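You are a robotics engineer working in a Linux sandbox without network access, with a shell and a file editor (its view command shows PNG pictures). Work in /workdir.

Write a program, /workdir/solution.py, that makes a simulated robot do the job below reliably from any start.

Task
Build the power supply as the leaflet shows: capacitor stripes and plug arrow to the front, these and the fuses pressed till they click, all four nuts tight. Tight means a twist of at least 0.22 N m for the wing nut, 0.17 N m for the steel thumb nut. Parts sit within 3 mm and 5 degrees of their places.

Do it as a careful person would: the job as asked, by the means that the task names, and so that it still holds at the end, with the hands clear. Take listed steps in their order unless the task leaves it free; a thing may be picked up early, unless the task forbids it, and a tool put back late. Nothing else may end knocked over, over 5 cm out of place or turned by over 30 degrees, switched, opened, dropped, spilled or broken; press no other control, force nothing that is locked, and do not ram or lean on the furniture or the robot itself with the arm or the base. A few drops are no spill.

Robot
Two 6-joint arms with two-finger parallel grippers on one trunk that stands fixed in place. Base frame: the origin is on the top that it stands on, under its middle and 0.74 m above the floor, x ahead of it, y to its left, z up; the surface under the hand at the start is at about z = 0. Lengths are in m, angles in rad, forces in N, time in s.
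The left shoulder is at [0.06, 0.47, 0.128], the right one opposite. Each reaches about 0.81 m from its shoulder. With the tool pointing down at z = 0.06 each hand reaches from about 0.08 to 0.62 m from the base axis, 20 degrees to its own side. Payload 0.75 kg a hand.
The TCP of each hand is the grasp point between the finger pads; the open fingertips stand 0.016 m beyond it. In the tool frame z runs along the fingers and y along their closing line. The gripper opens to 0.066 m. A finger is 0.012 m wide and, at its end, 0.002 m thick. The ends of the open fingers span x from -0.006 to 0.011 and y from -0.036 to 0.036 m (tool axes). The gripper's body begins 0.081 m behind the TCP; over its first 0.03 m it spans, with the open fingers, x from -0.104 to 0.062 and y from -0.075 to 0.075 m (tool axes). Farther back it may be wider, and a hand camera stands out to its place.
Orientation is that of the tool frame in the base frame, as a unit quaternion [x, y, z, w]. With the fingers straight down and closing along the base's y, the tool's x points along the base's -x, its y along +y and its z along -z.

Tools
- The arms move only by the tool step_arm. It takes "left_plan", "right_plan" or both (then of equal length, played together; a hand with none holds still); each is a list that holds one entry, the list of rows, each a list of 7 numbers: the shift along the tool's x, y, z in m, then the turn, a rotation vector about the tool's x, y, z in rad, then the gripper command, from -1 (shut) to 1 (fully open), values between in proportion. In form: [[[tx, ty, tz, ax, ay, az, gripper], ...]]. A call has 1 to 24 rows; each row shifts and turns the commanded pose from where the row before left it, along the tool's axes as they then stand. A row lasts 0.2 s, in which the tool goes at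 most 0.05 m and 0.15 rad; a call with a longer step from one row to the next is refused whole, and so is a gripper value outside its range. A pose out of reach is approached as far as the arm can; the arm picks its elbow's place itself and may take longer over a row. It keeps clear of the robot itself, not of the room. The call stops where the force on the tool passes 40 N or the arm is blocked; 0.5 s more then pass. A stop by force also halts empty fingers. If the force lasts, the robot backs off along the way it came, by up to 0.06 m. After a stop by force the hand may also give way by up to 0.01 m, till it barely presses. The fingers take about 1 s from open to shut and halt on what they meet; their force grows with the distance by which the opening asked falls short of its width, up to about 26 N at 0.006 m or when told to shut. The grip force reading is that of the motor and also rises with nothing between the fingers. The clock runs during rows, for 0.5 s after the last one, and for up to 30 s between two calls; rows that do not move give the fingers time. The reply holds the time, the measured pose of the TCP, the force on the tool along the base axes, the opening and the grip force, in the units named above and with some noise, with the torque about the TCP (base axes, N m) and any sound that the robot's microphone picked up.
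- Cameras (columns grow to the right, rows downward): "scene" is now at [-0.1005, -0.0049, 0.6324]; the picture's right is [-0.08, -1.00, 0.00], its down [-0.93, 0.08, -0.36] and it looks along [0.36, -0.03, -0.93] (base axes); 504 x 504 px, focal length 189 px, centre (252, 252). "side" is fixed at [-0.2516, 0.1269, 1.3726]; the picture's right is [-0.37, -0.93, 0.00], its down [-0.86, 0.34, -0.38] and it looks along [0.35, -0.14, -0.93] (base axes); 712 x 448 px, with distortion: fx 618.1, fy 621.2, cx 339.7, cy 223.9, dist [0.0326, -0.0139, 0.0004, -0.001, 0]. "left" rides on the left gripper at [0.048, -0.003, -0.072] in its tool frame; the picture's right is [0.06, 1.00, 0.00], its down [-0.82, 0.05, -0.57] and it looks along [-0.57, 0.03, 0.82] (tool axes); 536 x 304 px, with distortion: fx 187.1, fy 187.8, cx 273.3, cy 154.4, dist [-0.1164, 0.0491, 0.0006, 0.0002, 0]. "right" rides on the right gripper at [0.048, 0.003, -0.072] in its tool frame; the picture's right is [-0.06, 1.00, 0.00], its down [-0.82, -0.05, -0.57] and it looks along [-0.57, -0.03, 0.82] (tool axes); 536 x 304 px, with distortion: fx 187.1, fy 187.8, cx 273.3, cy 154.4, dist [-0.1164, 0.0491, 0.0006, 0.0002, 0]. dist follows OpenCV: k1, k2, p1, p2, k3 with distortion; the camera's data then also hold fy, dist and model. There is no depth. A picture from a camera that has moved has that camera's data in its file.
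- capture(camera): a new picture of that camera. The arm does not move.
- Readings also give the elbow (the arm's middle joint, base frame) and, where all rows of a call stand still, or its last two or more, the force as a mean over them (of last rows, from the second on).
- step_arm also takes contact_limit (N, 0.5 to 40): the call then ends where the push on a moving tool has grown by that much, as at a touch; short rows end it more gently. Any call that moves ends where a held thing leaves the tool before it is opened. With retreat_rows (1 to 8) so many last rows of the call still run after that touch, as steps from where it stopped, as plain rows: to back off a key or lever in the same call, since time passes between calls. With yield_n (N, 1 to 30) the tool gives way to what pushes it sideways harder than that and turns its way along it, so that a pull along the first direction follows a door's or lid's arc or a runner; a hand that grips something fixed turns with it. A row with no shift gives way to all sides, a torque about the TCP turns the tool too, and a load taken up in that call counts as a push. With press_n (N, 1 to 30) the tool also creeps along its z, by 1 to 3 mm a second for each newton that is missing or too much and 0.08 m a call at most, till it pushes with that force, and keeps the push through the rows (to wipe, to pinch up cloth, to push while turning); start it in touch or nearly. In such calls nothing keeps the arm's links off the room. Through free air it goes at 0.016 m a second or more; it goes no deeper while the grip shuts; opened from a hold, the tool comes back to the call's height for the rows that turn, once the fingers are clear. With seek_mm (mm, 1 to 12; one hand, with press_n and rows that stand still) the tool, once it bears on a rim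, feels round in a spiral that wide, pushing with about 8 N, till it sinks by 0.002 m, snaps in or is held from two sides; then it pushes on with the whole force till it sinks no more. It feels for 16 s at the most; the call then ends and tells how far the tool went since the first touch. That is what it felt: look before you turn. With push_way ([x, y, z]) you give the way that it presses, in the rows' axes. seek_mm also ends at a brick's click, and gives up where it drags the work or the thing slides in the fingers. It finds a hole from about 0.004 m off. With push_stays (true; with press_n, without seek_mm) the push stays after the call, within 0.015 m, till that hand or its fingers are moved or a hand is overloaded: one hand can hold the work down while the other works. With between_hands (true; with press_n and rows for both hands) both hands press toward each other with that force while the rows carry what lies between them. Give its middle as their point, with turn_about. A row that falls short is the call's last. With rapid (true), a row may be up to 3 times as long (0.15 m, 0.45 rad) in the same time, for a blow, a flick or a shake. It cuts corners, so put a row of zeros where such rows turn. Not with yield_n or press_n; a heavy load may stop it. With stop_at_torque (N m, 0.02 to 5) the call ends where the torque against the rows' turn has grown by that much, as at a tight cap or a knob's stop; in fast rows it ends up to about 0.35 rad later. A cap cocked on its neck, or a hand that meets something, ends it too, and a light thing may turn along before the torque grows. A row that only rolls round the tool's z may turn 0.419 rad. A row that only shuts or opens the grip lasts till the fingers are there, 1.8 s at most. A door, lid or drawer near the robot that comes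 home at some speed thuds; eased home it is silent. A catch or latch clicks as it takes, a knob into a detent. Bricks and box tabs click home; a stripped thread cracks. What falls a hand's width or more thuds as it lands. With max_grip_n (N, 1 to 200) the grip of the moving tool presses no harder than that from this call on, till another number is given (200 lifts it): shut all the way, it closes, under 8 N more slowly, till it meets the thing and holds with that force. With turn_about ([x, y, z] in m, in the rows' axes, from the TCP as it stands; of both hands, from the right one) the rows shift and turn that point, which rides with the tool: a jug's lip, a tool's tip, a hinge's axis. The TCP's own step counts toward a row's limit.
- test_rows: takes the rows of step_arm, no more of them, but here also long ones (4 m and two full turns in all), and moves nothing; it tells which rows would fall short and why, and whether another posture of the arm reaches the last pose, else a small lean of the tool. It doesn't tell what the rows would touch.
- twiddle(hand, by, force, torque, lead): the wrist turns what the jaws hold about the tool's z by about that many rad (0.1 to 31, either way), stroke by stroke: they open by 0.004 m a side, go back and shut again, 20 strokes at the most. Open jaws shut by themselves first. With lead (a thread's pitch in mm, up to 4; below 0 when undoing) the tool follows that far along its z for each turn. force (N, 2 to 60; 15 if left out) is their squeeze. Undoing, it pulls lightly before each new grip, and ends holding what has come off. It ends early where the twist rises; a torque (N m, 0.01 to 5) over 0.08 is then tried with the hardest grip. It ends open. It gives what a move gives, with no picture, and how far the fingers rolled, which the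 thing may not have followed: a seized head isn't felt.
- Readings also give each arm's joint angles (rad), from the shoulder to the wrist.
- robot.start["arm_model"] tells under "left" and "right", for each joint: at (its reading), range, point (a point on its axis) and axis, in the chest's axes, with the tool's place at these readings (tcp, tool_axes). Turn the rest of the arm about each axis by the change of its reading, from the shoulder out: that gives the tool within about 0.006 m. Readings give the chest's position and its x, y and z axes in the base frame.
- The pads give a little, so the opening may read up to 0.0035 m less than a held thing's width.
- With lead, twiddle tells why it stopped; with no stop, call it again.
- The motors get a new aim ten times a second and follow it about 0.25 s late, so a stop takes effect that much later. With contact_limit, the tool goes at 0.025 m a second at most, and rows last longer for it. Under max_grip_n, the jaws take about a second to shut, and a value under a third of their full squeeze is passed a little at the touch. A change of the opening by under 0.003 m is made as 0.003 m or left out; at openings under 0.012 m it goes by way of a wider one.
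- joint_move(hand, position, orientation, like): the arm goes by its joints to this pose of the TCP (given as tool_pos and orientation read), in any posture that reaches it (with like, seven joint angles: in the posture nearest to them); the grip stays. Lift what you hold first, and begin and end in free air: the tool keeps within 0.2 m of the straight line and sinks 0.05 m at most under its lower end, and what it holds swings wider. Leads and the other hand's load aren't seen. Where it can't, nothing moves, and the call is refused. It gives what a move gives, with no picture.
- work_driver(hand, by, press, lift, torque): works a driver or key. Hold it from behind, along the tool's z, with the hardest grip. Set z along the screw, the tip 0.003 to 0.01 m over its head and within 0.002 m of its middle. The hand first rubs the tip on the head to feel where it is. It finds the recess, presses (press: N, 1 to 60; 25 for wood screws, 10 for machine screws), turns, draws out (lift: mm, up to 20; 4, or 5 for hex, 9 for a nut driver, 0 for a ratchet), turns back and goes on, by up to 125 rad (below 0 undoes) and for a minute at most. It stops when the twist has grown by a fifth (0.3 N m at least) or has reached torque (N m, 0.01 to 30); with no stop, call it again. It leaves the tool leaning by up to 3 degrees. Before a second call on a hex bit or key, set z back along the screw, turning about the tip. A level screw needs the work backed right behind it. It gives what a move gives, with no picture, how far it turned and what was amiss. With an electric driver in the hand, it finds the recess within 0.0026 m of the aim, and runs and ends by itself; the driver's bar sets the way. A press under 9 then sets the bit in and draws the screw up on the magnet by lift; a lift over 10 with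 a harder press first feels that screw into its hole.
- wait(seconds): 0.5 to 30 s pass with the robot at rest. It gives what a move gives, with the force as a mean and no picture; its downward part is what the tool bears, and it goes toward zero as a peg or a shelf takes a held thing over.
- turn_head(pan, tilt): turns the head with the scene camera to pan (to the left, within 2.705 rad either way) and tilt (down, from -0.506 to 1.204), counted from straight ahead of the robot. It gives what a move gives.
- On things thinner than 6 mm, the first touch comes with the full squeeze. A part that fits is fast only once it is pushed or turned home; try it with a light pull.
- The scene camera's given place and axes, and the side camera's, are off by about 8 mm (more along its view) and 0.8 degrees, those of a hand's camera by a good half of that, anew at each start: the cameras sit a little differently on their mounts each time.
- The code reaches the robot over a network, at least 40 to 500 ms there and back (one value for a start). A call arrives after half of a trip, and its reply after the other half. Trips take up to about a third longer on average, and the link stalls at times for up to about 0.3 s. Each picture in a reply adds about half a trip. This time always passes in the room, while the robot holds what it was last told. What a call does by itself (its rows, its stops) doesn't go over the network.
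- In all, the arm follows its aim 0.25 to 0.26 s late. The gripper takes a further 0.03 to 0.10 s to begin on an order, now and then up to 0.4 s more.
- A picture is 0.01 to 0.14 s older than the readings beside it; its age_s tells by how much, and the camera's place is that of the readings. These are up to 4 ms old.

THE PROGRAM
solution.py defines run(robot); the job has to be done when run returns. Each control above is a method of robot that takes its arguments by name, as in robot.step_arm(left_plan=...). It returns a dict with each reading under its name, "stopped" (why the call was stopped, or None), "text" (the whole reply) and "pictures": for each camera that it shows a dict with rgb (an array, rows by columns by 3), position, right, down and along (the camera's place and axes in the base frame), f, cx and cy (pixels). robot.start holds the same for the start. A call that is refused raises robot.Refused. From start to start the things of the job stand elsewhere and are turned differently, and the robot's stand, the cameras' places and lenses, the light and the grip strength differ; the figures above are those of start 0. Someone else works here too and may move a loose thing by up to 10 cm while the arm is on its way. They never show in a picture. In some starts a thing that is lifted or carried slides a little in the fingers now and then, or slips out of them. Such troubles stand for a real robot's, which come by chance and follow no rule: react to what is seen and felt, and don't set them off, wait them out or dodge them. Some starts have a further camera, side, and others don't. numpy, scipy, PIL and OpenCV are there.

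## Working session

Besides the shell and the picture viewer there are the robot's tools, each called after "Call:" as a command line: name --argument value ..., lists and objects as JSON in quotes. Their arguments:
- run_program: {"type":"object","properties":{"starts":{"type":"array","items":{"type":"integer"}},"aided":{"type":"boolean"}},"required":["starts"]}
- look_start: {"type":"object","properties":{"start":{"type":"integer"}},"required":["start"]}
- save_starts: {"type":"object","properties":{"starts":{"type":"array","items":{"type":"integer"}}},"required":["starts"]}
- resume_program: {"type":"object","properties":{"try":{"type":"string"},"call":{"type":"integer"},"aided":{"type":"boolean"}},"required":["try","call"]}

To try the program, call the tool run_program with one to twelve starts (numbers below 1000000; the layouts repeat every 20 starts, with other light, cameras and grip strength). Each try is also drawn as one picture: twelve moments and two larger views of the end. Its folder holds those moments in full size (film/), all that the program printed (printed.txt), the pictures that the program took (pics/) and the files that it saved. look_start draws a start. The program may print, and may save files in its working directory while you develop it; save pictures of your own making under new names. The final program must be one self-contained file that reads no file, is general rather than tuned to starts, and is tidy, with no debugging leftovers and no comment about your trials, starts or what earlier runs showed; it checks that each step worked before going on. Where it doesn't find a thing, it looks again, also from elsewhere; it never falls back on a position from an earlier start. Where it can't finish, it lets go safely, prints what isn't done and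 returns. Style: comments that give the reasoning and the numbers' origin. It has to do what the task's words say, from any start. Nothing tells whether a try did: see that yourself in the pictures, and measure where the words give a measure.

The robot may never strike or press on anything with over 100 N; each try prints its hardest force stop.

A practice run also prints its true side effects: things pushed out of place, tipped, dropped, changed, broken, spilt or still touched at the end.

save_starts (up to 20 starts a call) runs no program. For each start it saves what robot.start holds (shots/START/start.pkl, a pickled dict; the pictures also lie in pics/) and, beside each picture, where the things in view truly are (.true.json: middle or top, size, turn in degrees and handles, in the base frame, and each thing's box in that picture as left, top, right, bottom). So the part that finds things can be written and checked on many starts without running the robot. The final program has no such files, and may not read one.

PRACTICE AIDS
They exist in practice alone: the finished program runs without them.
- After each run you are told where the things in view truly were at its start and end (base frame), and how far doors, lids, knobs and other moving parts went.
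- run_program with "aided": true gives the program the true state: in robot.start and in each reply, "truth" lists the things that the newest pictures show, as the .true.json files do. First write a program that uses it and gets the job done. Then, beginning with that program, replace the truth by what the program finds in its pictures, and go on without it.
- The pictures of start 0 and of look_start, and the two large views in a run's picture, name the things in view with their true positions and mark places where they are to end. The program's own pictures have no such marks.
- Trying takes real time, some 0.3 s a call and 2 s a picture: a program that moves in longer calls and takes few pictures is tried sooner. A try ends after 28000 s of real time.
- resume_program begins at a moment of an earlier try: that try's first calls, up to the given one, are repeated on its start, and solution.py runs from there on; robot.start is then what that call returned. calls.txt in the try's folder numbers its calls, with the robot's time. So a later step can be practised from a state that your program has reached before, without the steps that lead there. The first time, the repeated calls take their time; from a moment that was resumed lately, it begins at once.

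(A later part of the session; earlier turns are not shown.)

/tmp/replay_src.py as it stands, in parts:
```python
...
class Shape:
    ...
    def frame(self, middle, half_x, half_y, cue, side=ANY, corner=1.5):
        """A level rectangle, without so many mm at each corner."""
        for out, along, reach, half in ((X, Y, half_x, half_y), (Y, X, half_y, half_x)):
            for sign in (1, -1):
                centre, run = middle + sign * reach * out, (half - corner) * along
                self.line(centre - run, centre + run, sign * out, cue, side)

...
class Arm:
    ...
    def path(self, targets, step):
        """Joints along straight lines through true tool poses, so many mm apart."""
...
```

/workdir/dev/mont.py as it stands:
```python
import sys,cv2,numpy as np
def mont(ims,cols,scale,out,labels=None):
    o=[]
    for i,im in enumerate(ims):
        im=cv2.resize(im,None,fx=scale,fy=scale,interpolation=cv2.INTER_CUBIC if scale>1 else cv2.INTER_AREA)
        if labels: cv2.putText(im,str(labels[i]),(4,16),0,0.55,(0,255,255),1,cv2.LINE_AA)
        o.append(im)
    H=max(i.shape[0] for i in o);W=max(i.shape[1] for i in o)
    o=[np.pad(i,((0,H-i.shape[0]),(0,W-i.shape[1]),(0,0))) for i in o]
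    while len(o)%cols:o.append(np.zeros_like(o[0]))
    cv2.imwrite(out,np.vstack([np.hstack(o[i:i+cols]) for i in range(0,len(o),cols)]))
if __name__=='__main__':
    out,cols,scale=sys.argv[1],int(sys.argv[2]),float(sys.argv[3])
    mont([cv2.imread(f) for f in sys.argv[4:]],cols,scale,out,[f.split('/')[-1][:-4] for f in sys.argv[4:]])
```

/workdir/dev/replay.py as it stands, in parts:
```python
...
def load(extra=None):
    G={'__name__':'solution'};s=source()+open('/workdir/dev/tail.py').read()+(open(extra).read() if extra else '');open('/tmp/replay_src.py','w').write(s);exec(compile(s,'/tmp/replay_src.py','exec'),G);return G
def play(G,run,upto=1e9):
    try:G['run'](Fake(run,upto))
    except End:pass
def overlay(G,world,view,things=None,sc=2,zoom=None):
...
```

```bash
cd /workdir && cat src/f_world.py
```

```text
# ---------------------------------------------------------------------------------------------
# What is known of the bench: one Kalman filter over both arms' errors and all things' poses.
# ---------------------------------------------------------------------------------------------
class Thing:
    def __init__(self, kind, slot):
        self.kind, self.slot = kind, slot
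        self.pose = None  # in the base frame, or in the tool's frame while an arm holds it; None if lost
        self.holder = None
        self.mounted = False

    def where(self, joints=None):
        return self.holder.tool(joints) @ self.pose if self.holder else self.pose


def spread(level, height, lean, swing):
    """Standard deviations of a thing's pose: along x and y, along z, about x and y, about z."""
    return np.array([level, level, height, lean, lean, swing]) + 1e-6


class Sight:
    """How a thing's edges fit a picture."""

    def __init__(self, step, information, agreeing, expected):
        self.step, self.information = step, information  # the pose's correction, and how well it is known
        self.agreeing, self.expected = agreeing, expected  # numbers of edge points
        self.share = agreeing / max(expected, 1)


class World:
    JITTER = slice(0, 6)  # what the joints differ by from their readings in one picture
    JITTER_SPREAD = np.array([0.4, 0.4, 0.4, 0.8, 0.8, 1.0]) / 1000
    NOISE = 0.35  # px, of one edge point
    BIAS = 0.25  # px, common to a whole curve: blur and glare make light things look larger
    LEAST = spread(0.08, 0.08, 0.002, 0.001)  # no picture is trusted farther than this

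    def __init__(self, arms):
        self.arms, self.things = arms, []
        self.cov = np.zeros((6, 6))
        for arm in arms:
            arm.slot = self._grow(18)
            self.reset(arm.slot, ERROR_SPREAD)

    def _grow(self, size):
        self.cov = np.pad(self.cov, (0, size))
        return slice(len(self.cov) - size, len(self.cov))

    def reset(self, slot, deviations):
        self.cov[slot], self.cov[:, slot] = 0, 0
        self.cov[slot, slot] = np.diag(np.square(deviations))

    def doubt(self, thing, deviations):
        self.cov[thing.slot, thing.slot] += np.diag(np.square(deviations))

    def add(self, kind):
        self.things.append(Thing(kind, self._grow(6)))
        return self.things[-1]

    def put(self, thing, frame, deviations, holder=None):
        thing.pose, thing.holder = frame, holder
        self.reset(thing.slot, deviations)

    def camera(self, view):
        return view.arm.tool(view.joints) @ view.arm.mount() if view.arm else view.told

    @staticmethod
    def solids_of(kind, frame):
        """Per solid: the matrix from the base frame into its own, its half sizes, whether it is round."""
        into = np.tile(inverse(frame), (len(kind.solids), 1, 1))
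        into[:, :3, 3] -= kind.solids[:, :3]
        return into, kind.solids[:, 3:6], kind.solids[:, 6] > 0

    def solids(self, without=()):
        things = [thing for thing in self.things if thing.pose is not None and thing not in without]
        return [np.concatenate(column) for column in zip(*(self.solids_of(t.kind, t.where()) for t in things))]

    @staticmethod
    def hidden(points, eye, solids):
        """Which points have a solid between them and the eye. Solids shrink so as not to hide their own edges."""
        into, half, is_round = solids
        half = np.maximum(half - 0.3, 0.05)[:, None]
        start = points @ into[:, :3, :3].transpose(0, 2, 1) + into[:, None, :3, 3]
        ray = (into[:, :3, :3] @ eye + into[:, :3, 3])[:, None] - start + 1e-9
        ends = np.stack([(-half - start) / ray, (half - start) / ray])
        enter, leave = ends.min(0).max(-1), ends.max(0).min(-1)
        flat_start, flat_ray = start[..., :2], ray[..., :2]
        nearest = np.clip(-dot(flat_start, flat_ray) / dot(flat_ray, flat_ray), np.maximum(enter, 0), leave)
        within = length(flat_start + nearest[..., None] * flat_ray) < half[..., 0]
        return ((enter < leave) & (leave > 0) & (enter < 1) & (within | ~is_round[:, None])).any(0)

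    def clearance(self, points, without=()):
        """The least distance from any of the points to any thing."""
        into, half, is_round = self.solids(without=without)
        local = abs(points @ into[:, :3, :3].transpose(0, 2, 1) + into[:, None, :3, 3])
        beyond = local - half[:, None]
        beyond[is_round, :, 0] = length(local[is_round, :, :2]) - half[is_round, :1]
        beyond[is_round, :, 1] = -99
        return (length(np.maximum(beyond, 0)) + np.minimum(beyond.max(-1), 0)).min()

    def _slope(self, view, thing):
        """How a thing seems to shift and turn along its own axes, per change of each unknown."""
        frame = thing.where(view.joints)
        seeming = -np.kron(np.eye(2), frame[:3, :3].T) @ view.arm.error_jacobian(view.joints, frame[:3, 3])
        if thing.holder:  # it rides with the tool, so only the camera's mount counts
            seeming[:, :6], seeming[:, 12:] = 0, 0
        slope = np.zeros((6, len(self.cov)))
        slope[:, self.JITTER], slope[:, view.arm.slot], slope[:, thing.slot] = seeming[:, :6], seeming, np.eye(6)
        return slope

    def _edges(self, view, kind, relative, keep):
        """The pixels of the edge points in view, their normals, and how a change of pose moves them along these."""
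        point, outward, counts = kind.seen_from(inverse(relative)[:3, 3])
        seen = carry(relative, point)
        pixels = view.pixels(seen)
        keep = keep & counts & view.shows(seen, pixels)
        point, seen, pixels = point[keep], seen[keep], pixels[keep]
        flow = (view.pixels(seen[:, None] + 0.01 * relative[:3, :3].T) - pixels[:, None]) * 100
        normals = unit(np.einsum("na,nak->nk", kind.edges[keep, 3:6], flow))[:, ::-1] * (1, -1)
        normals *= np.sign(np.einsum("na,nak,nk->n", outward[keep], flow, normals))[:, None]
        gain = np.einsum("nak,nk->na", flow, normals)
        return keep, pixels, normals, np.c_[gain, np.cross(point, gain)]

    def _snap(self, view, kind, relative, open_to_view, stiffness, step, reach):
        """Pulls a shape's edges onto the picture's, from coarse to fine."""
        while True:
            keep, pixels, normals, slope = self._edges(view, kind, nudged(relative, step), open_to_view)
            if len(pixels) < 8:
                return None
            offsets, found = view.edge_offsets(pixels, normals, kind.edges[keep, 9:12], reach)
            goal = offsets + slope @ step
            member = kind.edges[keep, 14] == np.arange(kind.curves)[:, None]
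            for scale in (reach / 1.5, reach / 2.5, reach / 3):  # strays count less and less
                noise = max(self.NOISE, reach / 6)
                weight = found / (1 + ((goal - slope @ step) / scale) ** 2) ** 2 / noise ** 2
                weighted = slope.T * weight
                weighted -= (weighted @ member.T / (member @ weight + self.BIAS ** -2)) @ (member * weight)
                step = np.linalg.solve(weighted @ slope + stiffness, weighted @ goal)
            if reach <= 2:
                return Sight(step, weighted @ slope, (found & (abs(goal - slope @ step) < 0.8)).sum(), len(goal))
            reach = max(2, round(reach * 0.6))

    def sight(self, view, kind, frame, prior, solids):
        """The best fit of a shape near a pose with that covariance; None if too little of it is in view."""
        camera = self.camera(view)
        relative = inverse(camera) @ frame
        points = carry(frame, kind.seen_from(inverse(relative)[:3, 3])[0])
        rays = camera[:3, 3] - points
        # Farther off or flatter, neighbouring edges blur into each other.
        near = (length(rays) < 200 + 2.5 * kind.radius) & (rays[:, 2] > 0.4 * length(rays))
        keep = self._edges(view, kind, relative, near)[0]
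        if keep.sum() < 8:
            return None
        open_to_view = near & ~self.hidden(points, camera[:3, 3], solids)
        slope = self._edges(view, kind, relative, open_to_view)[3]
        if len(slope) < 8:
            return None
        blur = np.sqrt(dot(slope @ prior, slope).max())  # px
        reach = int(np.clip(1.5 + 2.5 * blur, 3, 3 + kind.radius / 12))
        # Where the doubt is wider than edges can be told apart, many first guesses compete.
        guesses = np.random.default_rng(0).multivariate_normal(np.zeros(6), prior, int(min(6 * (blur / reach) ** 2, 50)))
        stiffness = np.linalg.inv(prior)
        sights = [self._snap(view, kind, relative, open_to_view, stiffness, guess, reach)
                  for guess in [np.zeros(6), *guesses]]
        return max(filter(None, sights), key=lambda s: s.agreeing - s.step @ stiffness @ s.step / 4, default=None)

    def measure(self, view, thing, solids=None):
        """Learns from one thing in a picture. True if it is where expected, False if not, None if out of view."""
        slope = self._slope(view, thing)
        prior = slope @ self.cov @ slope.T + np.diag(self.LEAST ** 2)
        sight = self.sight(view, thing.kind, thing.where(view.joints), prior, solids or self.solids())
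        TRACE('sight', self, view, thing, sight, prior)
        if sight is None:
            return None
        stiffness = np.linalg.inv(prior)
        if sight.share < 0.5 or sight.agreeing < 8 or sight.step @ stiffness @ sight.step > 30:
            return False
        gain = self.cov @ slope.T @ stiffness
        self.cov -= gain @ (prior - np.linalg.inv(sight.information + stiffness)) @ gain.T
        self._correct(gain @ sight.step, view)
        return True

    def _correct(self, change, view):
        view.joints = view.joints + change[self.JITTER]
        for arm in self.arms:
            arm.errors += change[arm.slot]
        for thing in self.things:
            if thing.pose is not None:
                thing.pose = nudged(thing.pose, change[thing.slot])

    def observe(self, view):
        """Learns from all things in a hand's picture, the best known first; tells the outcome for each."""
        view.locate()
        self.reset(self.JITTER, self.JITTER_SPREAD)
        solids = self.solids()
        things = [thing for thing in self.things if thing.pose is not None and thing.holder in (None, view.arm)]
        return {thing: self.measure(view, thing, solids) for thing in things}

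    def plan_view(self, views, xs, ys, height):
        """The log colours of a level grid, blended from the pictures that see it best, and where any does."""
        grid = np.stack([*np.meshgrid(xs, ys, indexing="ij"), np.full((len(xs), len(ys)), height)], -1)
        total, weights = 0, 0
        for view in views:
            camera = self.camera(view)
            seen = carry(inverse(camera), grid).astype(np.float32)
            pixels = view.pixels(seen)
            distance = length(seen)
            weight = view.shows(seen, pixels) * ((camera[2, 3] - height) / distance) ** 6 * (200 / distance) ** 4
            total, weights = total + np.log(view.colours(pixels) + 12) * weight[..., None], weights + weight
        return (total / (weights[..., None] + 1e-12)).astype(np.float32), weights > 1e-5

    def candidates(self, views, kind, area, height, count):
        """(score, pose) of the best matches of a kind's marks in a convex area, with its origin at that height."""
        cell = 1.0 if kind.radius < 20 else 2.0
        span = np.arange(-int((kind.radius + 14) / cell), int((kind.radius + 14) / cell) + 1) * cell
        xs, ys = (np.arange(low + span[0], high + span[-1], cell) for low, high in zip(area.min(0), area.max(0)))
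        colours, covered = self.plan_view(views, xs, ys, height + kind.face)
        layers = [colours @ mark[0].astype(np.float32) for mark in kind.marks]
        x, y = np.meshgrid(span, span, indexing="ij")
        best, best_angle = np.full(covered.shape, -9.0), np.zeros(covered.shape)
        turns = int(kind.period / min(0.2, 8 / kind.radius)) + 1
        for angle in (np.arange(turns) - turns // 2) * kind.period / turns:
            u, v = x * np.cos(angle) + y * np.sin(angle), y * np.cos(angle) - x * np.sin(angle)
            shares = []
            for layer, (_, high, low, contrast) in zip(layers, kind.marks):
                kernel = high(u, v) / high(u, v).sum() - low(u, v) / low(u, v).sum()
                shares.append(cv2.filter2D(layer, -1, (kernel / contrast).astype(np.float32)))
            score = 0.8 * np.min(shares, 0) + 0.2 * np.mean(shares, 0)  # every mark has to be there
            best_angle[score > best] = angle
            best = np.maximum(best, score)
        allowed = np.zeros(covered.shape, np.uint8)
        cv2.fillConvexPoly(allowed, np.round((area - (xs[0], ys[0])) / cell)[:, ::-1].astype(np.int32), 1)
        allowed &= cv2.erode(covered.astype(np.uint8), np.ones((len(span) // 2,) * 2))
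        best[allowed == 0] = -9
        found = []
        while len(found) < count and best.max() > 0.35:
            i, j = np.unravel_index(best.argmax(), best.shape)
            found.append((best[i, j], pose((xs[i], ys[j], height), turn(Z * best_angle[i, j]))))
            best[np.hypot(xs[:, None] - xs[i], ys - ys[j]) < kind.radius + 3] = -9
        return found
```

```bash
cd /workdir && cat src/g_bench.py src/z_run.py dev/build.py dev/tail.py dev/replay.py; cat /tmp/x1.py
```

```text
# ---------------------------------------------------------------------------------------------
# Finding things.
# ---------------------------------------------------------------------------------------------
# Where each hand looks first: the way from the chassis to the tray's end on its side, and from the
# tray's middle to its back (both 0..1), the TCP's height, the turn toward the chassis and the lean.
# Turns and leans differ widely, since only that tells the errors of the joints from each other.
SURVEY = [(0.15, 0.0, 170, 0.0, 0.0), (0.15, -0.3, 130, -0.6, 0.15), (0.2, 0.3, 120, 0.8, -0.2),
          (0.35, 0.0, 150, 1.5, 0.3), (0.5, 0.5, 120, 0.0, -0.3), (0.5, 0.0, 100, -0.8, 0.0),
          (0.5, -0.55, 100, 0.3, -0.1), (0.8, -0.55, 100, 1.3, 0.0), (0.8, 0.5, 130, 0.6, -0.25),
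          (0.8, -0.1, 150, -0.2, 0.1)]
SURVEY_VIEWS = len(SURVEY)
CLEAR_SIGHT = np.array([-0.2, 0.0, 0.98])  # in the tool's frame: the middle of the view beside the fingers
CAMERA_PLACE = np.array([48.0, 0.0, -72.0])
JUST_FOUND = spread(2.0, 0.3, 0.002, 0.15)


class Bench:
    """The robot, and what it sees on the tray."""

    def __init__(self, robot):
        self.robot = robot
        self.arms = [Arm(robot, "left"), Arm(robot, "right")]
        self.world = World(self.arms)
        self.chassis = self.world.add(CHASSIS)
        self.tray = None  # its four corners

    def find_tray(self):
        """The tray is the largest blue patch in the head's picture, and the chassis lies on it."""
        xs, ys = np.arange(60, 700, 3.0), np.arange(-700, 700, 3.0)
        picture = self.robot.start["pictures"]["scene"]
        for pan, tilt in ((0.0, 1.1), (0.4, 0.9), (-0.4, 0.9), (0.0, 1.1)):
            views = [View(picture)]
            colours, covered = self.world.plan_view(views, xs, ys, FLOOR + 5)
            blue = covered & (colours @ WARM < -0.3) & (colours @ (Z - Y) > 0.13)
            blue = cv2.morphologyEx(blue.astype(np.uint8), cv2.MORPH_CLOSE, np.ones((9, 9)))
            outlines = cv2.findContours(blue, cv2.RETR_EXTERNAL, cv2.CHAIN_APPROX_SIMPLE)[0]
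            if outlines:
                corners = cv2.boxPoints(cv2.minAreaRect(max(outlines, key=cv2.contourArea)))
                self.tray = corners[:, ::-1] * 3.0 + (xs[0], ys[0])
                for _, frame in self.world.candidates(views, CHASSIS, self.tray, FLOOR + CHASSIS.rests[0], 1):
                    return frame
            self.robot.turn_head(pan=pan, tilt=tilt)
            picture = self.robot.capture(camera="scene")["pictures"]["scene"]
        raise Failed("the tray with the chassis was not found")

    def view_from(self, arm, point, height, yaw, lean=0.0):
        """Brings a hand's camera over a point of the tray. Gives its picture in a list, empty if out of reach."""
        axes = turn(Z * yaw) @ turn(-Y * lean) @ DOWN
        eye, ray = axes @ CAMERA_PLACE + Z * height, axes @ CLEAR_SIGHT
        hit = eye + ray * (FLOOR - eye[2]) / ray[2]
        target = pose((*(point[:2] - hit[:2]), height), axes)
        try:
            path = arm.path([target], 40)
        except Failed:
            return []
        arm.follow(path, rest=1)
        return [arm.look()]

    def survey(self):
        """Looks over the tray with both hands, which finds the parts and the arms' errors together."""
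        world, frame = self.world, self.find_tray()
        extent = carry(inverse(frame), np.c_[self.tray, np.zeros(4)])
        left, right = self.arms
        ends = {left: extent[:, 1].max(), right: extent[:, 1].min()}
        self.parking = {arm: pose(carry(frame, (-20, 0.85 * end, 170)), DOWN) for arm, end in ends.items()}
        left.move(self.parking[left])
        views = []
        for arm in (right, left):
            for out, back, height, yaw, lean in SURVEY:
                point = carry(frame, (back * extent[:, 0].max(), out * ends[arm], 0))
                views += self.view_from(arm, point, height, heading(frame) - np.sign(ends[arm]) * yaw, lean)
        self.chassis.pose = frame
        # The errors are too large for one linear step, so the pictures are gone through three
        # times, each time from the result before: twice by the chassis alone, then by all parts.
        for with_parts in (False, False, True):
            for kind in LOOSE_KINDS if with_parts else []:
                self.search([world.add(kind) for _ in range(kind.count)], views, self.tray)
            world.reset(self.chassis.slot, spread(12, 0, 0, 0.04))
            for arm in self.arms:
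                world.reset(arm.slot, ERROR_SPREAD)
            confirmed = [view.arm for view in views if world.observe(view)[self.chassis]]
            TRACE('pass', self, views, confirmed)
            if min(confirmed.count(arm) for arm in self.arms) < 3:
                raise Failed("the hands' cameras did not make out the chassis")

    def search(self, things, views, area):
        """Gives lost things of one kind the places where their marks show and their edges fit."""
        world, kind = self.world, things[0].kind
        solids, found = world.solids(), []
        for rest in kind.rests:
            for score, frame in world.candidates(views, kind, area, FLOOR + rest, kind.count + 12):
                if self.is_free(frame) and len(found) < 2 * len(things) + 6:
                    with_it = [np.concatenate(pair) for pair in zip(solids, world.solids_of(kind, frame))]
                    sights = list(filter(None, (world.sight(view, kind, frame, np.diag(JUST_FOUND ** 2), with_it)
                                                for view in views)))
                    share = sum(s.agreeing for s in sights) / (sum(s.expected for s in sights) + 5)
                    TRACE('candidate', kind, score, share, frame)
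                    if share > 0.5:
                        found.append((share + 0.3 * min(score, 1), frame))
        found.sort(key=lambda entry: -entry[0])
        for thing in things:
            for _, frame in found:
                if self.is_free(frame):
                    world.put(thing, frame, JUST_FOUND)
                    break

    def is_free(self, frame):
        """Whether no known thing stands at a pose's spot."""
        return self.world.clearance(frame[:3, 3] + np.arange(-6, 30, 3)[:, None] * Z) > 2


def run(robot):
    Bench(robot).survey()
"""build.py [dev tail file] : joins src/*.py into solution.py (dev build with log, or final without)"""
import sys,glob,re
def source():
    return ''.join(open(f).read() for f in sorted(glob.glob('/workdir/src/*.py')))
if __name__=='__main__':
    s=source()
    if len(sys.argv)>1: s+=open('/workdir/dev/tail.py').read()+(open(sys.argv[1]).read() if sys.argv[1]!='-' else '')
    else: s=re.sub(r'^ *TRACE\(.*\n','',s,flags=re.M).rstrip()+'\n'
    open('/workdir/solution.py','w').write(s);compile(s,'solution.py','exec');print(len(s.split('\n')),'lines')

# ======== development only ========
import pickle, traceback, time
np.set_printoptions(precision=2, suppress=True, linewidth=170)
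LOG = []
HOOKS = {}
def TRACE(what, *a):
    if what in HOOKS: HOOKS[what](*a)
    elif what == 'say': print(f'[{len(LOG)} {NOW[0]:.0f}s]', *[round(float(x), 2) if isinstance(x, (float, np.floating)) else x for x in a], flush=True)
NOW = [0]
class Logged:
    def __init__(s, robot): s.r = robot; s.start = robot.start; s.Refused = robot.Refused
    def __getstate__(s): return {}
    def __getattr__(s, name):
        if name.startswith('__') or name == 'r': raise AttributeError(name)
        def call(**k):
            o = getattr(s.r, name)(**k)
            e = dict(o); e['pictures'] = {c: {a: b for a, b in p.items() if a != 'rgb'} for c, p in o.get('pictures', {}).items()}
            LOG.append((name, k, e)); NOW[0] = o.get('time_s', NOW[0])
            odd = [l for l in o['text'].split('\n') if not l.startswith(('time_s', 'left', 'right', 'chest', 'head', 'stops so far'))]
            if odd and name != 'capture': TRACE('say', '   >>', ' | '.join(odd)[:400])
            return o
        return call
_run = run
def run(robot):
    r = Logged(robot)
    try: globals().get('experiment', _run)(r)
    except Exception: print(traceback.format_exc())
    finally:
        if not hasattr(robot, 'replay'): pickle.dump((robot.start, LOG), open('log.pkl', 'wb'))
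    print('\n' * 3 + 'end', len(LOG), NOW[0], time.process_time())
"""replays a try's replies to the present source"""
import sys,pickle,cv2,numpy as np
sys.path.insert(0,'/workdir/dev')
from build import source
from mont import mont
class End(BaseException):pass
class Fake:
    replay=True
    class Refused(Exception):pass
    def __init__(s,run,upto=1e9):
        s.d=f'/workdir/runs/{run}';s.start,s.log=pickle.load(open(s.d+'/log.pkl','rb'));s.i=0;s.upto=upto
        import os;s.pics=sorted([f for f in os.listdir(s.d+'/pics') if f.endswith('png') and not f.startswith('000')],key=lambda f:int(f.split('_')[0]))
        s.pics=s.pics[len(s.pics)-sum(len(e[2]['pictures']) for e in s.log):]
    def __getattr__(s,name):
        def call(**k):
            if s.i>=min(len(s.log),s.upto) or s.log[s.i][0]!=name:print('replay ends at',s.i,name);raise End
            o=s.log[s.i][2];s.i+=1
            for c,p in o['pictures'].items():p['rgb']=cv2.imread(f'{s.d}/pics/{s.pics.pop(0)}')[...,::-1]
            return o
        return call
def load(extra=None):
    G={'__name__':'solution'};s=source()+open('/workdir/dev/tail.py').read()+(open(extra).read() if extra else '');open('/tmp/replay_src.py','w').write(s);exec(compile(s,'/tmp/replay_src.py','exec'),G);return G
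def play(G,run,upto=1e9):
    try:G['run'](Fake(run,upto))
    except End:pass
def overlay(G,world,view,things=None,sc=2,zoom=None):
    o=cv2.resize(view.rgb.astype(np.uint8)[...,::-1],None,fx=sc,fy=sc,interpolation=cv2.INTER_CUBIC);cam=world.camera(view);sol=world.solids();c=None
    for t in things or world.things:
        if t.pose is None:continue
        f=t.where(view.joints if t.holder is view.arm else None);rel=G['inverse'](cam)@f
        P=G['carry'](f,t.kind.seen_from(G['inverse'](rel)[:3,3])[0]);keep,u,n,_=world._edges(view,t.kind,rel,~world.hidden(P,cam[:3,3],sol))
        if t is zoom:c=view.pixels(G['carry'](rel,[0,0,t.kind.face*.6]))
        if not len(u):continue
        off,ok=view.edge_offsets(u,n,t.kind.edges[keep,9:12],2)
        for p,g in zip((u+.5)*sc-.5,ok&(abs(off)<.8)):cv2.circle(o,(int(p[0]+.5),int(p[1]+.5)),1,(0,255,0) if g else (255,0,255),-1)
    if c is not None:o=cv2.getRectSubPix(o,(400,400),tuple(float(x) for x in (c+.5)*sc))
    return np.ascontiguousarray(o[::-1,::-1])
def experiment(robot):
    b=Bench(robot)
    HOOKS['pass']=lambda b,v,c:print(len(c),len(v),b.chassis.pose[:3,3],[a.errors[:9]*np.r_[[1e3]*6,1,1,1] for a in b.arms],time.process_time())
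    b.survey()
    for t in b.world.things:print(t.kind.name,None if t.pose is None else (t.pose[:3,3]-b.chassis.pose[:3,3]+(266,-15,14),np.degrees(heading(t.pose)).round(1)))
```

Call:
run_program --starts '[0,1,2,3]'

```text
start 0: the program ran to its end; ended at 66 s after 41 calls; force stops 0; side effects: none; picture: runs/007_start0/film.png
truly, at the start (base frame, m): red rubber pad middle [0.327, 0.235, 0.016], turned -90.0 degrees; ring transformer middle [0.203, 0.24, 0.019], turned -90.0 degrees; clamp disc middle [0.32, 0.323, 0.016], turned -90.0 degrees; red rubber pad middle [0.327, 0.153, 0.016], turned -90.0 degrees; ring transformer middle [0.203, 0.153, 0.019], turned -90.0 degrees; clamp disc middle [0.21, 0.323, 0.016], turned -90.0 degrees; white spacer middle [0.28, -0.175, 0.012], turned -90.0 degrees; white spacer middle [0.235, -0.175, 0.012], turned -90.0 degrees; white spacer middle [0.28, -0.223, 0.012], turned -90.0 degrees; white spacer middle [0.235, -0.223, 0.012], turned -90.0 degrees; regulator board middle [0.307, -0.33, 0.031], turned -90.0 degrees; wing nut middle [0.268, 0.277, 0.014], turned -78.0 degrees; wing nut middle [0.268, 0.195, 0.014], turned -103.0 degrees; steel thumb nut middle [0.185, -0.173, 0.012], turned -90.0 degrees; steel thumb nut middle [0.185, -0.227, 0.012], turned -90.0 degrees; blue capacitor middle [0.337, -0.173, 0.025], turned -55.0 degrees
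truly, at the end (base frame, m): red rubber pad middle [0.327, 0.235, 0.016], turned -90.0 degrees; ring transformer middle [0.203, 0.24, 0.019], turned -90.0 degrees; clamp disc middle [0.32, 0.323, 0.016], turned -90.0 degrees; red rubber pad middle [0.327, 0.153, 0.016], turned -90.0 degrees; ring transformer middle [0.203, 0.153, 0.019], turned -90.0 degrees; clamp disc middle [0.21, 0.323, 0.016], turned -90.0 degrees; white spacer middle [0.28, -0.175, 0.012], turned -90.0 degrees; white spacer middle [0.235, -0.175, 0.012], turned -90.0 degrees; white spacer middle [0.28, -0.223, 0.012], turned -90.0 degrees; white spacer middle [0.235, -0.223, 0.012], turned -90.0 degrees; regulator board middle [0.307, -0.33, 0.031], turned -90.0 degrees; wing nut middle [0.268, 0.277, 0.014], turned -78.0 degrees; wing nut middle [0.268, 0.195, 0.014], turned -103.0 degrees; steel thumb nut middle [0.185, -0.173, 0.012], turned -90.0 degrees; steel thumb nut middle [0.185, -0.227, 0.012], turned -90.0 degrees; blue capacitor middle [0.337, -0.173, 0.025], turned -55.0 degrees
20 20 [272.54 -16.96  14.  ] [array([ -7.01,   1.87,  -8.77,  39.51, -37.41, -37.08,   2.25,   4.06,  -3.08]), array([ -4.74,   0.35,  -4.56, -11.62, -16.19,   5.58,  -4.16,  -0.8 ,   2.76])] 3.917249064
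20 20 [272.98 -17.02  14.  ] [array([ -7.49,   1.91, -11.39,  39.94, -34.96, -37.48,   2.15,   4.17,  -3.58]), array([ -5.33,   0.87,  -5.86, -11.78, -15.35,   5.03,  -4.25,  -0.92,   2.71])] 4.55787165
20 20 [272.74 -17.22  14.  ] [array([ -6.44,   3.01,  -9.63,  40.18, -36.67, -36.59,   2.49,   3.67,  -3.65]), array([ -4.62,   2.61,  -4.09, -12.3 , -16.12,   5.96,  -3.91,  -0.65,   2.65])] 33.632230631
chassis (array([266., -15.,  14.]), np.float64(-0.5))
board (array([ 304.28, -330.21,   15.03]), np.float64(-0.5))
transformer (array([205.06, 240.27,   4.79]), np.float64(0.0))
transformer (array([204.36, 153.32,   5.09]), np.float64(0.0))
pad (array([329.11, 234.2 ,  14.01]), np.float64(0.0))
pad (array([328.43, 152.17,  14.06]), np.float64(0.0))
clamp disc (array([212.78, 323.04,  14.16]), np.float64(-0.0))
clamp disc (array([322.87, 322.25,  14.11]), np.float64(-0.0))
plug (array([ 212.42, -322.44,    5.04]), np.float64(-16.1))
thumb nut (array([ 183.8 , -172.23,    5.2 ]), np.float64(-0.0))
thumb nut (array([ 183.35, -226.09,    5.09]), np.float64(-0.0))
capacitor (array([ 335.19, -228.38,    5.08]), np.float64(-24.7))
capacitor (array([ 335.67, -173.53,    5.05]), np.float64(-159.6))
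wing nut (array([269.74, 194.71,   4.94]), np.float64(-13.2))
wing nut (array([270.42, 276.76,   4.97]), np.float64(11.7))
spacer (array([ 278.21, -223.  ,    4.88]), np.float64(0.0))
spacer (array([ 233.32, -222.63,    4.99]), np.float64(0.0))
spacer (array([ 278.65, -175.07,    5.01]), np.float64(-0.0))
spacer (array([ 233.73, -174.68,    4.78]), np.float64(-0.0))
fuse (array([ 180.32, -286.22,   16.02]), np.float64(-91.5))
fuse None



end 41 66.2 33.63678802

start 1: the program ran to its end; ended at 79 s after 41 calls; force stops 0; side effects: none; picture: runs/007_start1/film.png
truly, at the start (base frame, m): red rubber pad middle [0.327, 0.235, 0.016], turned -90.0 degrees; ring transformer middle [0.203, 0.24, 0.019], turned -90.0 degrees; clamp disc middle [0.32, 0.323, 0.016], turned -90.0 degrees; red rubber pad middle [0.327, 0.153, 0.016], turned -90.0 degrees; ring transformer middle [0.203, 0.153, 0.019], turned -90.0 degrees; clamp disc middle [0.21, 0.323, 0.016], turned -90.0 degrees; white spacer middle [0.28, -0.175, 0.012], turned -90.0 degrees; white spacer middle [0.235, -0.175, 0.012], turned -90.0 degrees; white spacer middle [0.28, -0.223, 0.012], turned -90.0 degrees; white spacer middle [0.235, -0.223, 0.012], turned -90.0 degrees; regulator board middle [0.307, -0.33, 0.031], turned -90.0 degrees; wing nut middle [0.268, 0.277, 0.014], turned -78.0 degrees; wing nut middle [0.268, 0.195, 0.014], turned -103.0 degrees; steel thumb nut middle [0.185, -0.173, 0.012], turned -90.0 degrees; steel thumb nut middle [0.185, -0.227, 0.012], turned -90.0 degrees; blue capacitor middle [0.337, -0.173, 0.025], turned -55.0 degrees
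truly, at the end (base frame, m): red rubber pad middle [0.327, 0.235, 0.016], turned -90.0 degrees; ring transformer middle [0.203, 0.24, 0.019], turned -90.0 degrees; clamp disc middle [0.32, 0.323, 0.016], turned -90.0 degrees; red rubber pad middle [0.327, 0.153, 0.016], turned -90.0 degrees; ring transformer middle [0.203, 0.153, 0.019], turned -90.0 degrees; clamp disc middle [0.21, 0.323, 0.016], turned -90.0 degrees; white spacer middle [0.28, -0.175, 0.012], turned -90.0 degrees; white spacer middle [0.235, -0.175, 0.012], turned -90.0 degrees; white spacer middle [0.28, -0.223, 0.012], turned -90.0 degrees; white spacer middle [0.235, -0.223, 0.012], turned -90.0 degrees; regulator board middle [0.307, -0.33, 0.031], turned -90.0 degrees; wing nut middle [0.268, 0.277, 0.014], turned -78.0 degrees; wing nut middle [0.268, 0.195, 0.014], turned -103.0 degrees; steel thumb nut middle [0.185, -0.173, 0.012], turned -90.0 degrees; steel thumb nut middle [0.185, -0.227, 0.012], turned -90.0 degrees; blue capacitor middle [0.337, -0.173, 0.025], turned -55.0 degrees
20 20 [263.49 -14.12  14.  ] [array([-17.86,  -7.36,  -4.92,  38.18,  39.44,  58.39,   2.66,   0.86,   0.39]), array([ -8.62,  -2.36,  -2.83,  51.36, -44.29, -27.25,  -6.32,   5.09,   1.04])] 3.973109795
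20 20 [263.58 -14.09  14.  ] [array([-17.76, -10.86,  -5.39,  38.57,  40.02,  58.83,   2.77,   0.85,   0.45]), array([ -8.85,  -2.93,  -4.11,  52.01, -42.73, -27.93,  -6.41,   5.22,   0.88])] 4.692743674
20 20 [263.49 -14.03  14.  ] [array([-16.31, -11.9 ,  -3.  ,  38.66,  38.2 ,  59.15,   2.76,   0.38,  -0.19]), array([ -9.3 ,  -5.13,  -1.75,  52.24, -44.06, -27.58,  -6.2 ,   5.26,   1.02])] 33.805389696
chassis (array([266., -15.,  14.]), np.float64(0.4))
board (array([ 308.98, -329.73,   15.13]), np.float64(0.3))
transformer (array([201.38, 239.48,   4.76]), np.float64(0.0))
transformer (array([201.97, 152.44,   5.12]), np.float64(0.0))
pad (array([325.57, 235.14,  13.82]), np.float64(-0.0))
pad (array([326.04, 153.16,  14.2 ]), np.float64(0.0))
clamp disc (array([318.03, 323.16,  14.17]), np.float64(-0.0))
clamp disc (array([207.87, 322.32,  14.26]), np.float64(0.0))
plug (array([ 216.96, -323.27,    5.07]), np.float64(-14.4))
thumb nut (array([ 186.44, -227.43,    4.99]), np.float64(0.0))
thumb nut (array([ 186.08, -173.45,    5.09]), np.float64(-0.0))
capacitor (array([ 338.44, -227.52,    5.06]), np.float64(-24.4))
capacitor (array([ 338.04, -172.59,    5.21]), np.float64(34.1))
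wing nut (array([266.73, 194.81,   4.95]), np.float64(-12.5))
wing nut (array([266.23, 276.93,   4.92]), np.float64(12.5))
spacer (array([ 281.34, -222.88,    4.86]), np.float64(-0.0))
spacer (array([ 281.07, -174.93,    4.89]), np.float64(-0.0))
spacer (array([ 236.45, -223.14,    4.88]), np.float64(0.0))
spacer (array([ 236.1 , -175.2 ,    4.85]), np.float64(0.0))
fuse (array([ 184.67, -362.71,    8.05]), np.float64(-89.9))
fuse (array([ 181.6 , -283.67,    8.  ]), np.float64(-90.9))



end 41 78.2 33.808021012

start 2: the program ran to its end; ended at 66 s after 41 calls; force stops 0; side effects: none; picture: runs/007_start2/film.png
truly, at the start (base frame, m): red rubber pad middle [0.327, 0.235, 0.016], turned -90.0 degrees; ring transformer middle [0.203, 0.24, 0.019], turned -90.0 degrees; clamp disc middle [0.32, 0.323, 0.016], turned -90.0 degrees; red rubber pad middle [0.327, 0.153, 0.016], turned -90.0 degrees; ring transformer middle [0.203, 0.153, 0.019], turned -90.0 degrees; clamp disc middle [0.21, 0.323, 0.016], turned -90.0 degrees; white spacer middle [0.28, -0.175, 0.012], turned -90.0 degrees; white spacer middle [0.235, -0.175, 0.012], turned -90.0 degrees; white spacer middle [0.28, -0.223, 0.012], turned -90.0 degrees; white spacer middle [0.235, -0.223, 0.012], turned -90.0 degrees; regulator board middle [0.307, -0.33, 0.031], turned -90.0 degrees; wing nut middle [0.268, 0.277, 0.014], turned -78.0 degrees; wing nut middle [0.268, 0.195, 0.014], turned -103.0 degrees; steel thumb nut middle [0.185, -0.173, 0.012], turned -90.0 degrees; steel thumb nut middle [0.185, -0.227, 0.012], turned -90.0 degrees; blue capacitor middle [0.337, -0.173, 0.025], turned -55.0 degrees
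truly, at the end (base frame, m): red rubber pad middle [0.327, 0.235, 0.016], turned -90.0 degrees; ring transformer middle [0.203, 0.24, 0.019], turned -90.0 degrees; clamp disc middle [0.32, 0.323, 0.016], turned -90.0 degrees; red rubber pad middle [0.327, 0.153, 0.016], turned -90.0 degrees; ring transformer middle [0.203, 0.153, 0.019], turned -90.0 degrees; clamp disc middle [0.21, 0.323, 0.016], turned -90.0 degrees; white spacer middle [0.28, -0.175, 0.012], turned -90.0 degrees; white spacer middle [0.235, -0.175, 0.012], turned -90.0 degrees; white spacer middle [0.28, -0.223, 0.012], turned -90.0 degrees; white spacer middle [0.235, -0.223, 0.012], turned -90.0 degrees; regulator board middle [0.307, -0.33, 0.031], turned -90.0 degrees; wing nut middle [0.268, 0.277, 0.014], turned -78.0 degrees; wing nut middle [0.268, 0.195, 0.014], turned -103.0 degrees; steel thumb nut middle [0.185, -0.173, 0.012], turned -90.0 degrees; steel thumb nut middle [0.185, -0.227, 0.012], turned -90.0 degrees; blue capacitor middle [0.337, -0.173, 0.025], turned -55.0 degrees
20 20 [266.41 -14.08  14.  ] [array([  1.95,   3.3 ,  -2.08, -19.08,   9.36,  42.41,   1.95,  -1.71,  -4.57]), array([ 14.9 ,  -1.11,  -0.42, -38.04, -33.15,  28.72,  -0.29,  -0.03,   0.14])] 3.919484216
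20 20 [266.63 -14.06  14.  ] [array([  1.59,   3.84,  -2.97, -18.88,  10.34,  42.35,   1.96,  -1.71,  -4.84]), array([ 15.01,  -1.12,  -0.4 , -38.52, -32.97,  28.77,  -0.27,  -0.16,   0.11])] 4.616885652
20 20 [266.23 -13.77  14.  ] [array([  1.5 ,   3.77,  -2.08, -18.25,   9.53,  43.37,   2.12,  -2.34,  -5.4 ]), array([ 15.8 ,  -2.22,   0.38, -38.39, -32.75,  28.67,   0.34,  -0.01,   0.03])] 33.248257366
chassis (array([266., -15.,  14.]), np.float64(0.2))
board (array([ 307.95, -329.94,   15.16]), np.float64(0.1))
transformer (array([202.46, 152.68,   5.04]), np.float64(-0.0))
transformer (array([202.19, 239.57,   4.81]), np.float64(-0.0))
pad (array([326.26, 235.  ,  13.75]), np.float64(-0.0))
pad (array([326.56, 153.05,  14.06]), np.float64(-0.0))
clamp disc (array([318.9 , 322.9 ,  14.22]), np.float64(-0.0))
clamp disc (array([208.89, 322.33,  14.25]), np.float64(-0.0))
plug (array([ 216.01, -323.12,    5.12]), np.float64(-14.7))
thumb nut (array([ 185.72, -227.23,    5.04]), np.float64(0.0))
thumb nut (array([ 185.54, -173.2 ,    5.  ]), np.float64(-0.0))
capacitor (array([ 337.57, -227.72,    5.24]), np.float64(-24.3))
capacitor (array([ 337.38, -172.74,    5.17]), np.float64(35.0))
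wing nut (array([267.43, 194.81,   5.01]), np.float64(-12.8))
wing nut (array([267.06, 276.95,   4.93]), np.float64(12.2))
spacer (array([ 280.69, -222.96,    4.85]), np.float64(-0.0))
spacer (array([ 235.69, -223.06,    4.85]), np.float64(0.0))
spacer (array([ 235.51, -175.12,    4.84]), np.float64(-0.0))
spacer (array([ 280.52, -175.  ,    4.83]), np.float64(-0.0))
fuse (array([ 183.76, -360.22,   16.01]), np.float64(-90.5))
fuse (array([ 183.59, -287.31,   16.05]), np.float64(-89.8))



end 41 65.5 33.25317371

start 3: the program ran to its end; ended at 79 s after 41 calls; force stops 0; side effects: none; picture: runs/007_start3/film.png
truly, at the start (base frame, m): red rubber pad middle [0.327, 0.235, 0.016], turned -90.0 degrees; ring transformer middle [0.203, 0.24, 0.019], turned -90.0 degrees; clamp disc middle [0.32, 0.323, 0.016], turned -90.0 degrees; red rubber pad middle [0.327, 0.153, 0.016], turned -90.0 degrees; ring transformer middle [0.203, 0.153, 0.019], turned -90.0 degrees; clamp disc middle [0.21, 0.323, 0.016], turned -90.0 degrees; white spacer middle [0.28, -0.175, 0.012], turned -90.0 degrees; white spacer middle [0.235, -0.175, 0.012], turned -90.0 degrees; white spacer middle [0.28, -0.223, 0.012], turned -90.0 degrees; white spacer middle [0.235, -0.223, 0.012], turned -90.0 degrees; regulator board middle [0.307, -0.33, 0.031], turned -90.0 degrees; wing nut middle [0.268, 0.277, 0.014], turned -78.0 degrees; wing nut middle [0.268, 0.195, 0.014], turned -103.0 degrees; steel thumb nut middle [0.185, -0.173, 0.012], turned -90.0 degrees; steel thumb nut middle [0.185, -0.227, 0.012], turned -90.0 degrees; blue capacitor middle [0.337, -0.173, 0.025], turned -55.0 degrees
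truly, at the end (base frame, m): red rubber pad middle [0.327, 0.235, 0.016], turned -90.0 degrees; ring transformer middle [0.203, 0.24, 0.019], turned -90.0 degrees; clamp disc middle [0.32, 0.323, 0.016], turned -90.0 degrees; red rubber pad middle [0.327, 0.153, 0.016], turned -90.0 degrees; ring transformer middle [0.203, 0.153, 0.019], turned -90.0 degrees; clamp disc middle [0.21, 0.323, 0.016], turned -90.0 degrees; white spacer middle [0.28, -0.175, 0.012], turned -90.0 degrees; white spacer middle [0.235, -0.175, 0.012], turned -90.0 degrees; white spacer middle [0.28, -0.223, 0.012], turned -90.0 degrees; white spacer middle [0.235, -0.223, 0.012], turned -90.0 degrees; regulator board middle [0.307, -0.33, 0.031], turned -90.0 degrees; wing nut middle [0.268, 0.277, 0.014], turned -78.0 degrees; wing nut middle [0.268, 0.195, 0.014], turned -103.0 degrees; steel thumb nut middle [0.185, -0.173, 0.012], turned -90.0 degrees; steel thumb nut middle [0.185, -0.227, 0.012], turned -90.0 degrees; blue capacitor middle [0.337, -0.173, 0.025], turned -55.0 degrees
20 20 [265.25 -14.49  14.  ] [array([  7.86,  -1.68,  -4.83, -25.6 ,  -4.11, -29.41,  -2.07,   0.97,   9.26]), array([-2.96, -1.53, -1.17, 12.52, 22.16, 13.37,  2.02, -2.79, -6.2 ])] 3.955158796
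20 20 [265.64 -14.42  14.  ] [array([  7.54,  -3.54,  -5.73, -25.64,  -2.97, -29.66,  -2.04,   1.12,   9.35]), array([-2.76, -1.63, -1.66, 12.46, 22.79, 13.46,  2.19, -2.87, -6.33])] 4.710444678
20 20 [265.84 -14.11  14.  ] [array([  6.99,  -5.19,  -5.27, -26.1 ,  -3.16, -28.93,  -1.61,   0.76,   9.15]), array([-1.4 , -1.61,  0.76, 12.91, 20.69, 13.57,  2.62, -2.68, -6.54])] 34.008397962
chassis (array([266., -15.,  14.]), np.float64(0.1))
board (array([ 307.26, -329.85,   15.03]), np.float64(0.1))
transformer (array([202.8 , 152.63,   5.05]), np.float64(-0.0))
transformer (array([202.79, 239.7 ,   4.77]), np.float64(-0.0))
pad (array([326.83, 234.68,  14.  ]), np.float64(0.0))
pad (array([326.87, 152.69,  14.02]), np.float64(-0.0))
clamp disc (array([209.75, 322.34,  14.21]), np.float64(-0.0))
clamp disc (array([319.8 , 322.61,  13.98]), np.float64(-0.0))
plug (array([ 215.38, -323.02,    5.03]), np.float64(-15.3))
thumb nut (array([ 185.28, -227.02,    4.94]), np.float64(-0.0))
thumb nut (array([ 185.19, -173.12,    4.99]), np.float64(0.0))
capacitor (array([ 337.14, -227.82,    5.23]), np.float64(-25.1))
capacitor (array([ 337.13, -172.83,    5.15]), np.float64(35.3))
wing nut (array([267.9 , 194.72,   5.03]), np.float64(-13.0))
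wing nut (array([267.81, 276.72,   5.  ]), np.float64(11.8))
spacer (array([ 280.1 , -222.96,    4.81]), np.float64(-0.0))
spacer (array([ 280.08, -174.96,    4.91]), np.float64(-0.0))
spacer (array([ 235.21, -223.01,    4.71]), np.float64(-0.0))
spacer (array([ 235.17, -175.06,    4.91]), np.float64(-0.0))
fuse (array([ 183.  , -360.12,   16.04]), np.float64(-89.7))
fuse (array([ 182.88, -287.04,   15.99]), np.float64(-89.6))



end 41 78.0 34.012974367
```

View /workdir/start0/pics/000_scene.png

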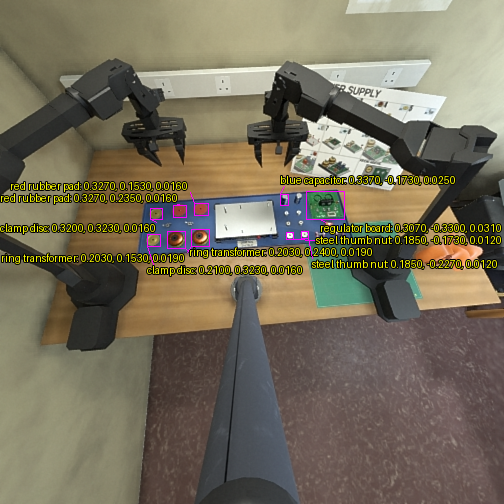

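```bash
cd /workdir && export OMP_NUM_THREADS=1 OPENBLAS_NUM_THREADS=1 && ls runs/007_start0/pics && python3 dev/mont.py /tmp/m.png 3 1 $(ls runs/007_start0/pics/*right.png | tail -10)
cat > /tmp/r1.py <<'E'
import sys;sys.path.insert(0,'/workdir/dev')
from replay import *
G=load()
S={}
def cand(kind,score,share,frame):
    if kind.name in('fuse','capacitor') or share>0.3:print(kind.name,round(score,2),round(share,2),frame[:3,3],np.degrees(G['heading'](frame)).round())
G['HOOKS']['candidate']=cand
def ps(b,v,c):S['b']=b;S['v']=v
G['HOOKS']['pass']=ps
play(G,sys.argv[1])
b=S['b']
ims=[overlay(G,b.world,v) for v in S['v'][4:10]]
cv2.imwrite('/tmp/o.png',np.vstack([np.hstack(ims[i:i+2]) for i in (0,2,4)]))
E
python3 /tmp/r1.py 007_start0
```

```text
000_left.json
000_left.png
000_right.json
000_right.png
000_scene.json
000_scene.png
000_side.json
000_side.png
004_right.json
004_right.png
006_right.json
006_right.png
009_right.json
009_right.png
011_right.json
011_right.png
014_right.json
014_right.png
016_right.json
016_right.png
019_right.json
019_right.png
021_right.json
021_right.png
024_right.json
024_right.png
026_right.json
026_right.png
029_left.json
029_left.png
031_left.json
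031_left.png
034_left.json
034_left.png
036_left.json
036_left.png
039_left.json
039_left.png
041_left.json
041_left.png
044_left.json
044_left.png
046_left.json
046_left.png
049_left.json
049_left.png
051_left.json
051_left.pngTraceback (most recent call last):
  File "/tmp/r1.py", line 10, in <module>
    play(G,sys.argv[1])
    ~~~~^^^^^^^^^^^^^^^
  File "/workdir/dev/replay.py", line 24, in play
    try:G['run'](Fake(run,upto))
                 ~~~~^^^^^^^^^^
  File "/workdir/dev/replay.py", line 11, in __init__
    s.d=f'/workdir/runs/{run}';s.start,s.log=pickle.load(open(s.d+'/log.pkl','rb'));s.i=0;s.upto=upto
                                                         ~~~~^^^^^^^^^^^^^^^^^^^^^
FileNotFoundError: [Errno 2] No such file or directory: '/workdir/runs/007_start0/log.pkl'
```

View /tmp/o.png

```text
The path /tmp/o.png does not exist. Please provide a valid path.
```

```bash
cd /workdir && ls -la runs/007_start0 runs/006_start1; head -30 runs/007_start0/calls.txt | cut -c1-200
```

```text
runs/006_start1:
total 47400
drwxr-xr-x  4 agent agent     4096 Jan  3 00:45 .
drwxr-xr-x 16 agent agent     4096 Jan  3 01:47 ..
-rw-r--r--  1 agent agent     6784 Jan  1  1970 calls.txt
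drwxr-xr-x  2 agent agent     4096 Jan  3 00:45 film
-rw-r--r--  1 agent agent  1145115 Jan  1  1970 film.png
-rw-r--r--  1 agent agent 47342807 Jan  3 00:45 log.pkl
drwxr-xr-x  2 agent agent    12288 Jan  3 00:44 pics
-rw-r--r--  1 agent agent      397 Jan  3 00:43 printed.txt
-rw-r--r--  1 agent agent     5399 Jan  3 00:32 solution.py

runs/007_start0:
total 1184
drwxr-xr-x  4 agent agent    4096 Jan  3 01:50 .
drwxr-xr-x 16 agent agent    4096 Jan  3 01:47 ..
-rw-r--r--  1 agent agent     745 Jan  1  1970 calls.txt
drwxr-xr-x  2 agent agent    4096 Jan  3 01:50 film
-rw-r--r--  1 agent agent 1132234 Jan  1  1970 film.png
drwxr-xr-x  2 agent agent    4096 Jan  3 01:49 pics
-rw-r--r--  1 agent agent    1880 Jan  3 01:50 printed.txt
-rw-r--r--  1 agent agent   51165 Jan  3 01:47 solution.py
1 4.1 s step_arm
2 5.7 s step_arm
3 5.8 s capture
4 8.0 s step_arm
5 8.1 s capture
6 11.9 s step_arm
7 12.0 s capture
8 15.7 s step_arm
9 15.8 s capture
10 19.4 s step_arm
11 19.5 s capture
12 22.5 s step_arm
13 22.6 s capture
14 25.1 s step_arm
15 25.1 s capture
16 28.2 s step_arm
17 28.2 s capture
18 30.9 s step_arm
19 31.0 s capture
20 34.0 s step_arm
21 34.1 s capture
22 37.2 s step_arm
23 37.2 s capture
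24 39.7 s step_arm
25 39.8 s capture
26 43.6 s step_arm
27 43.7 s capture
28 47.6 s step_arm
29 47.6 s capture
30 51.3 s step_arm
```

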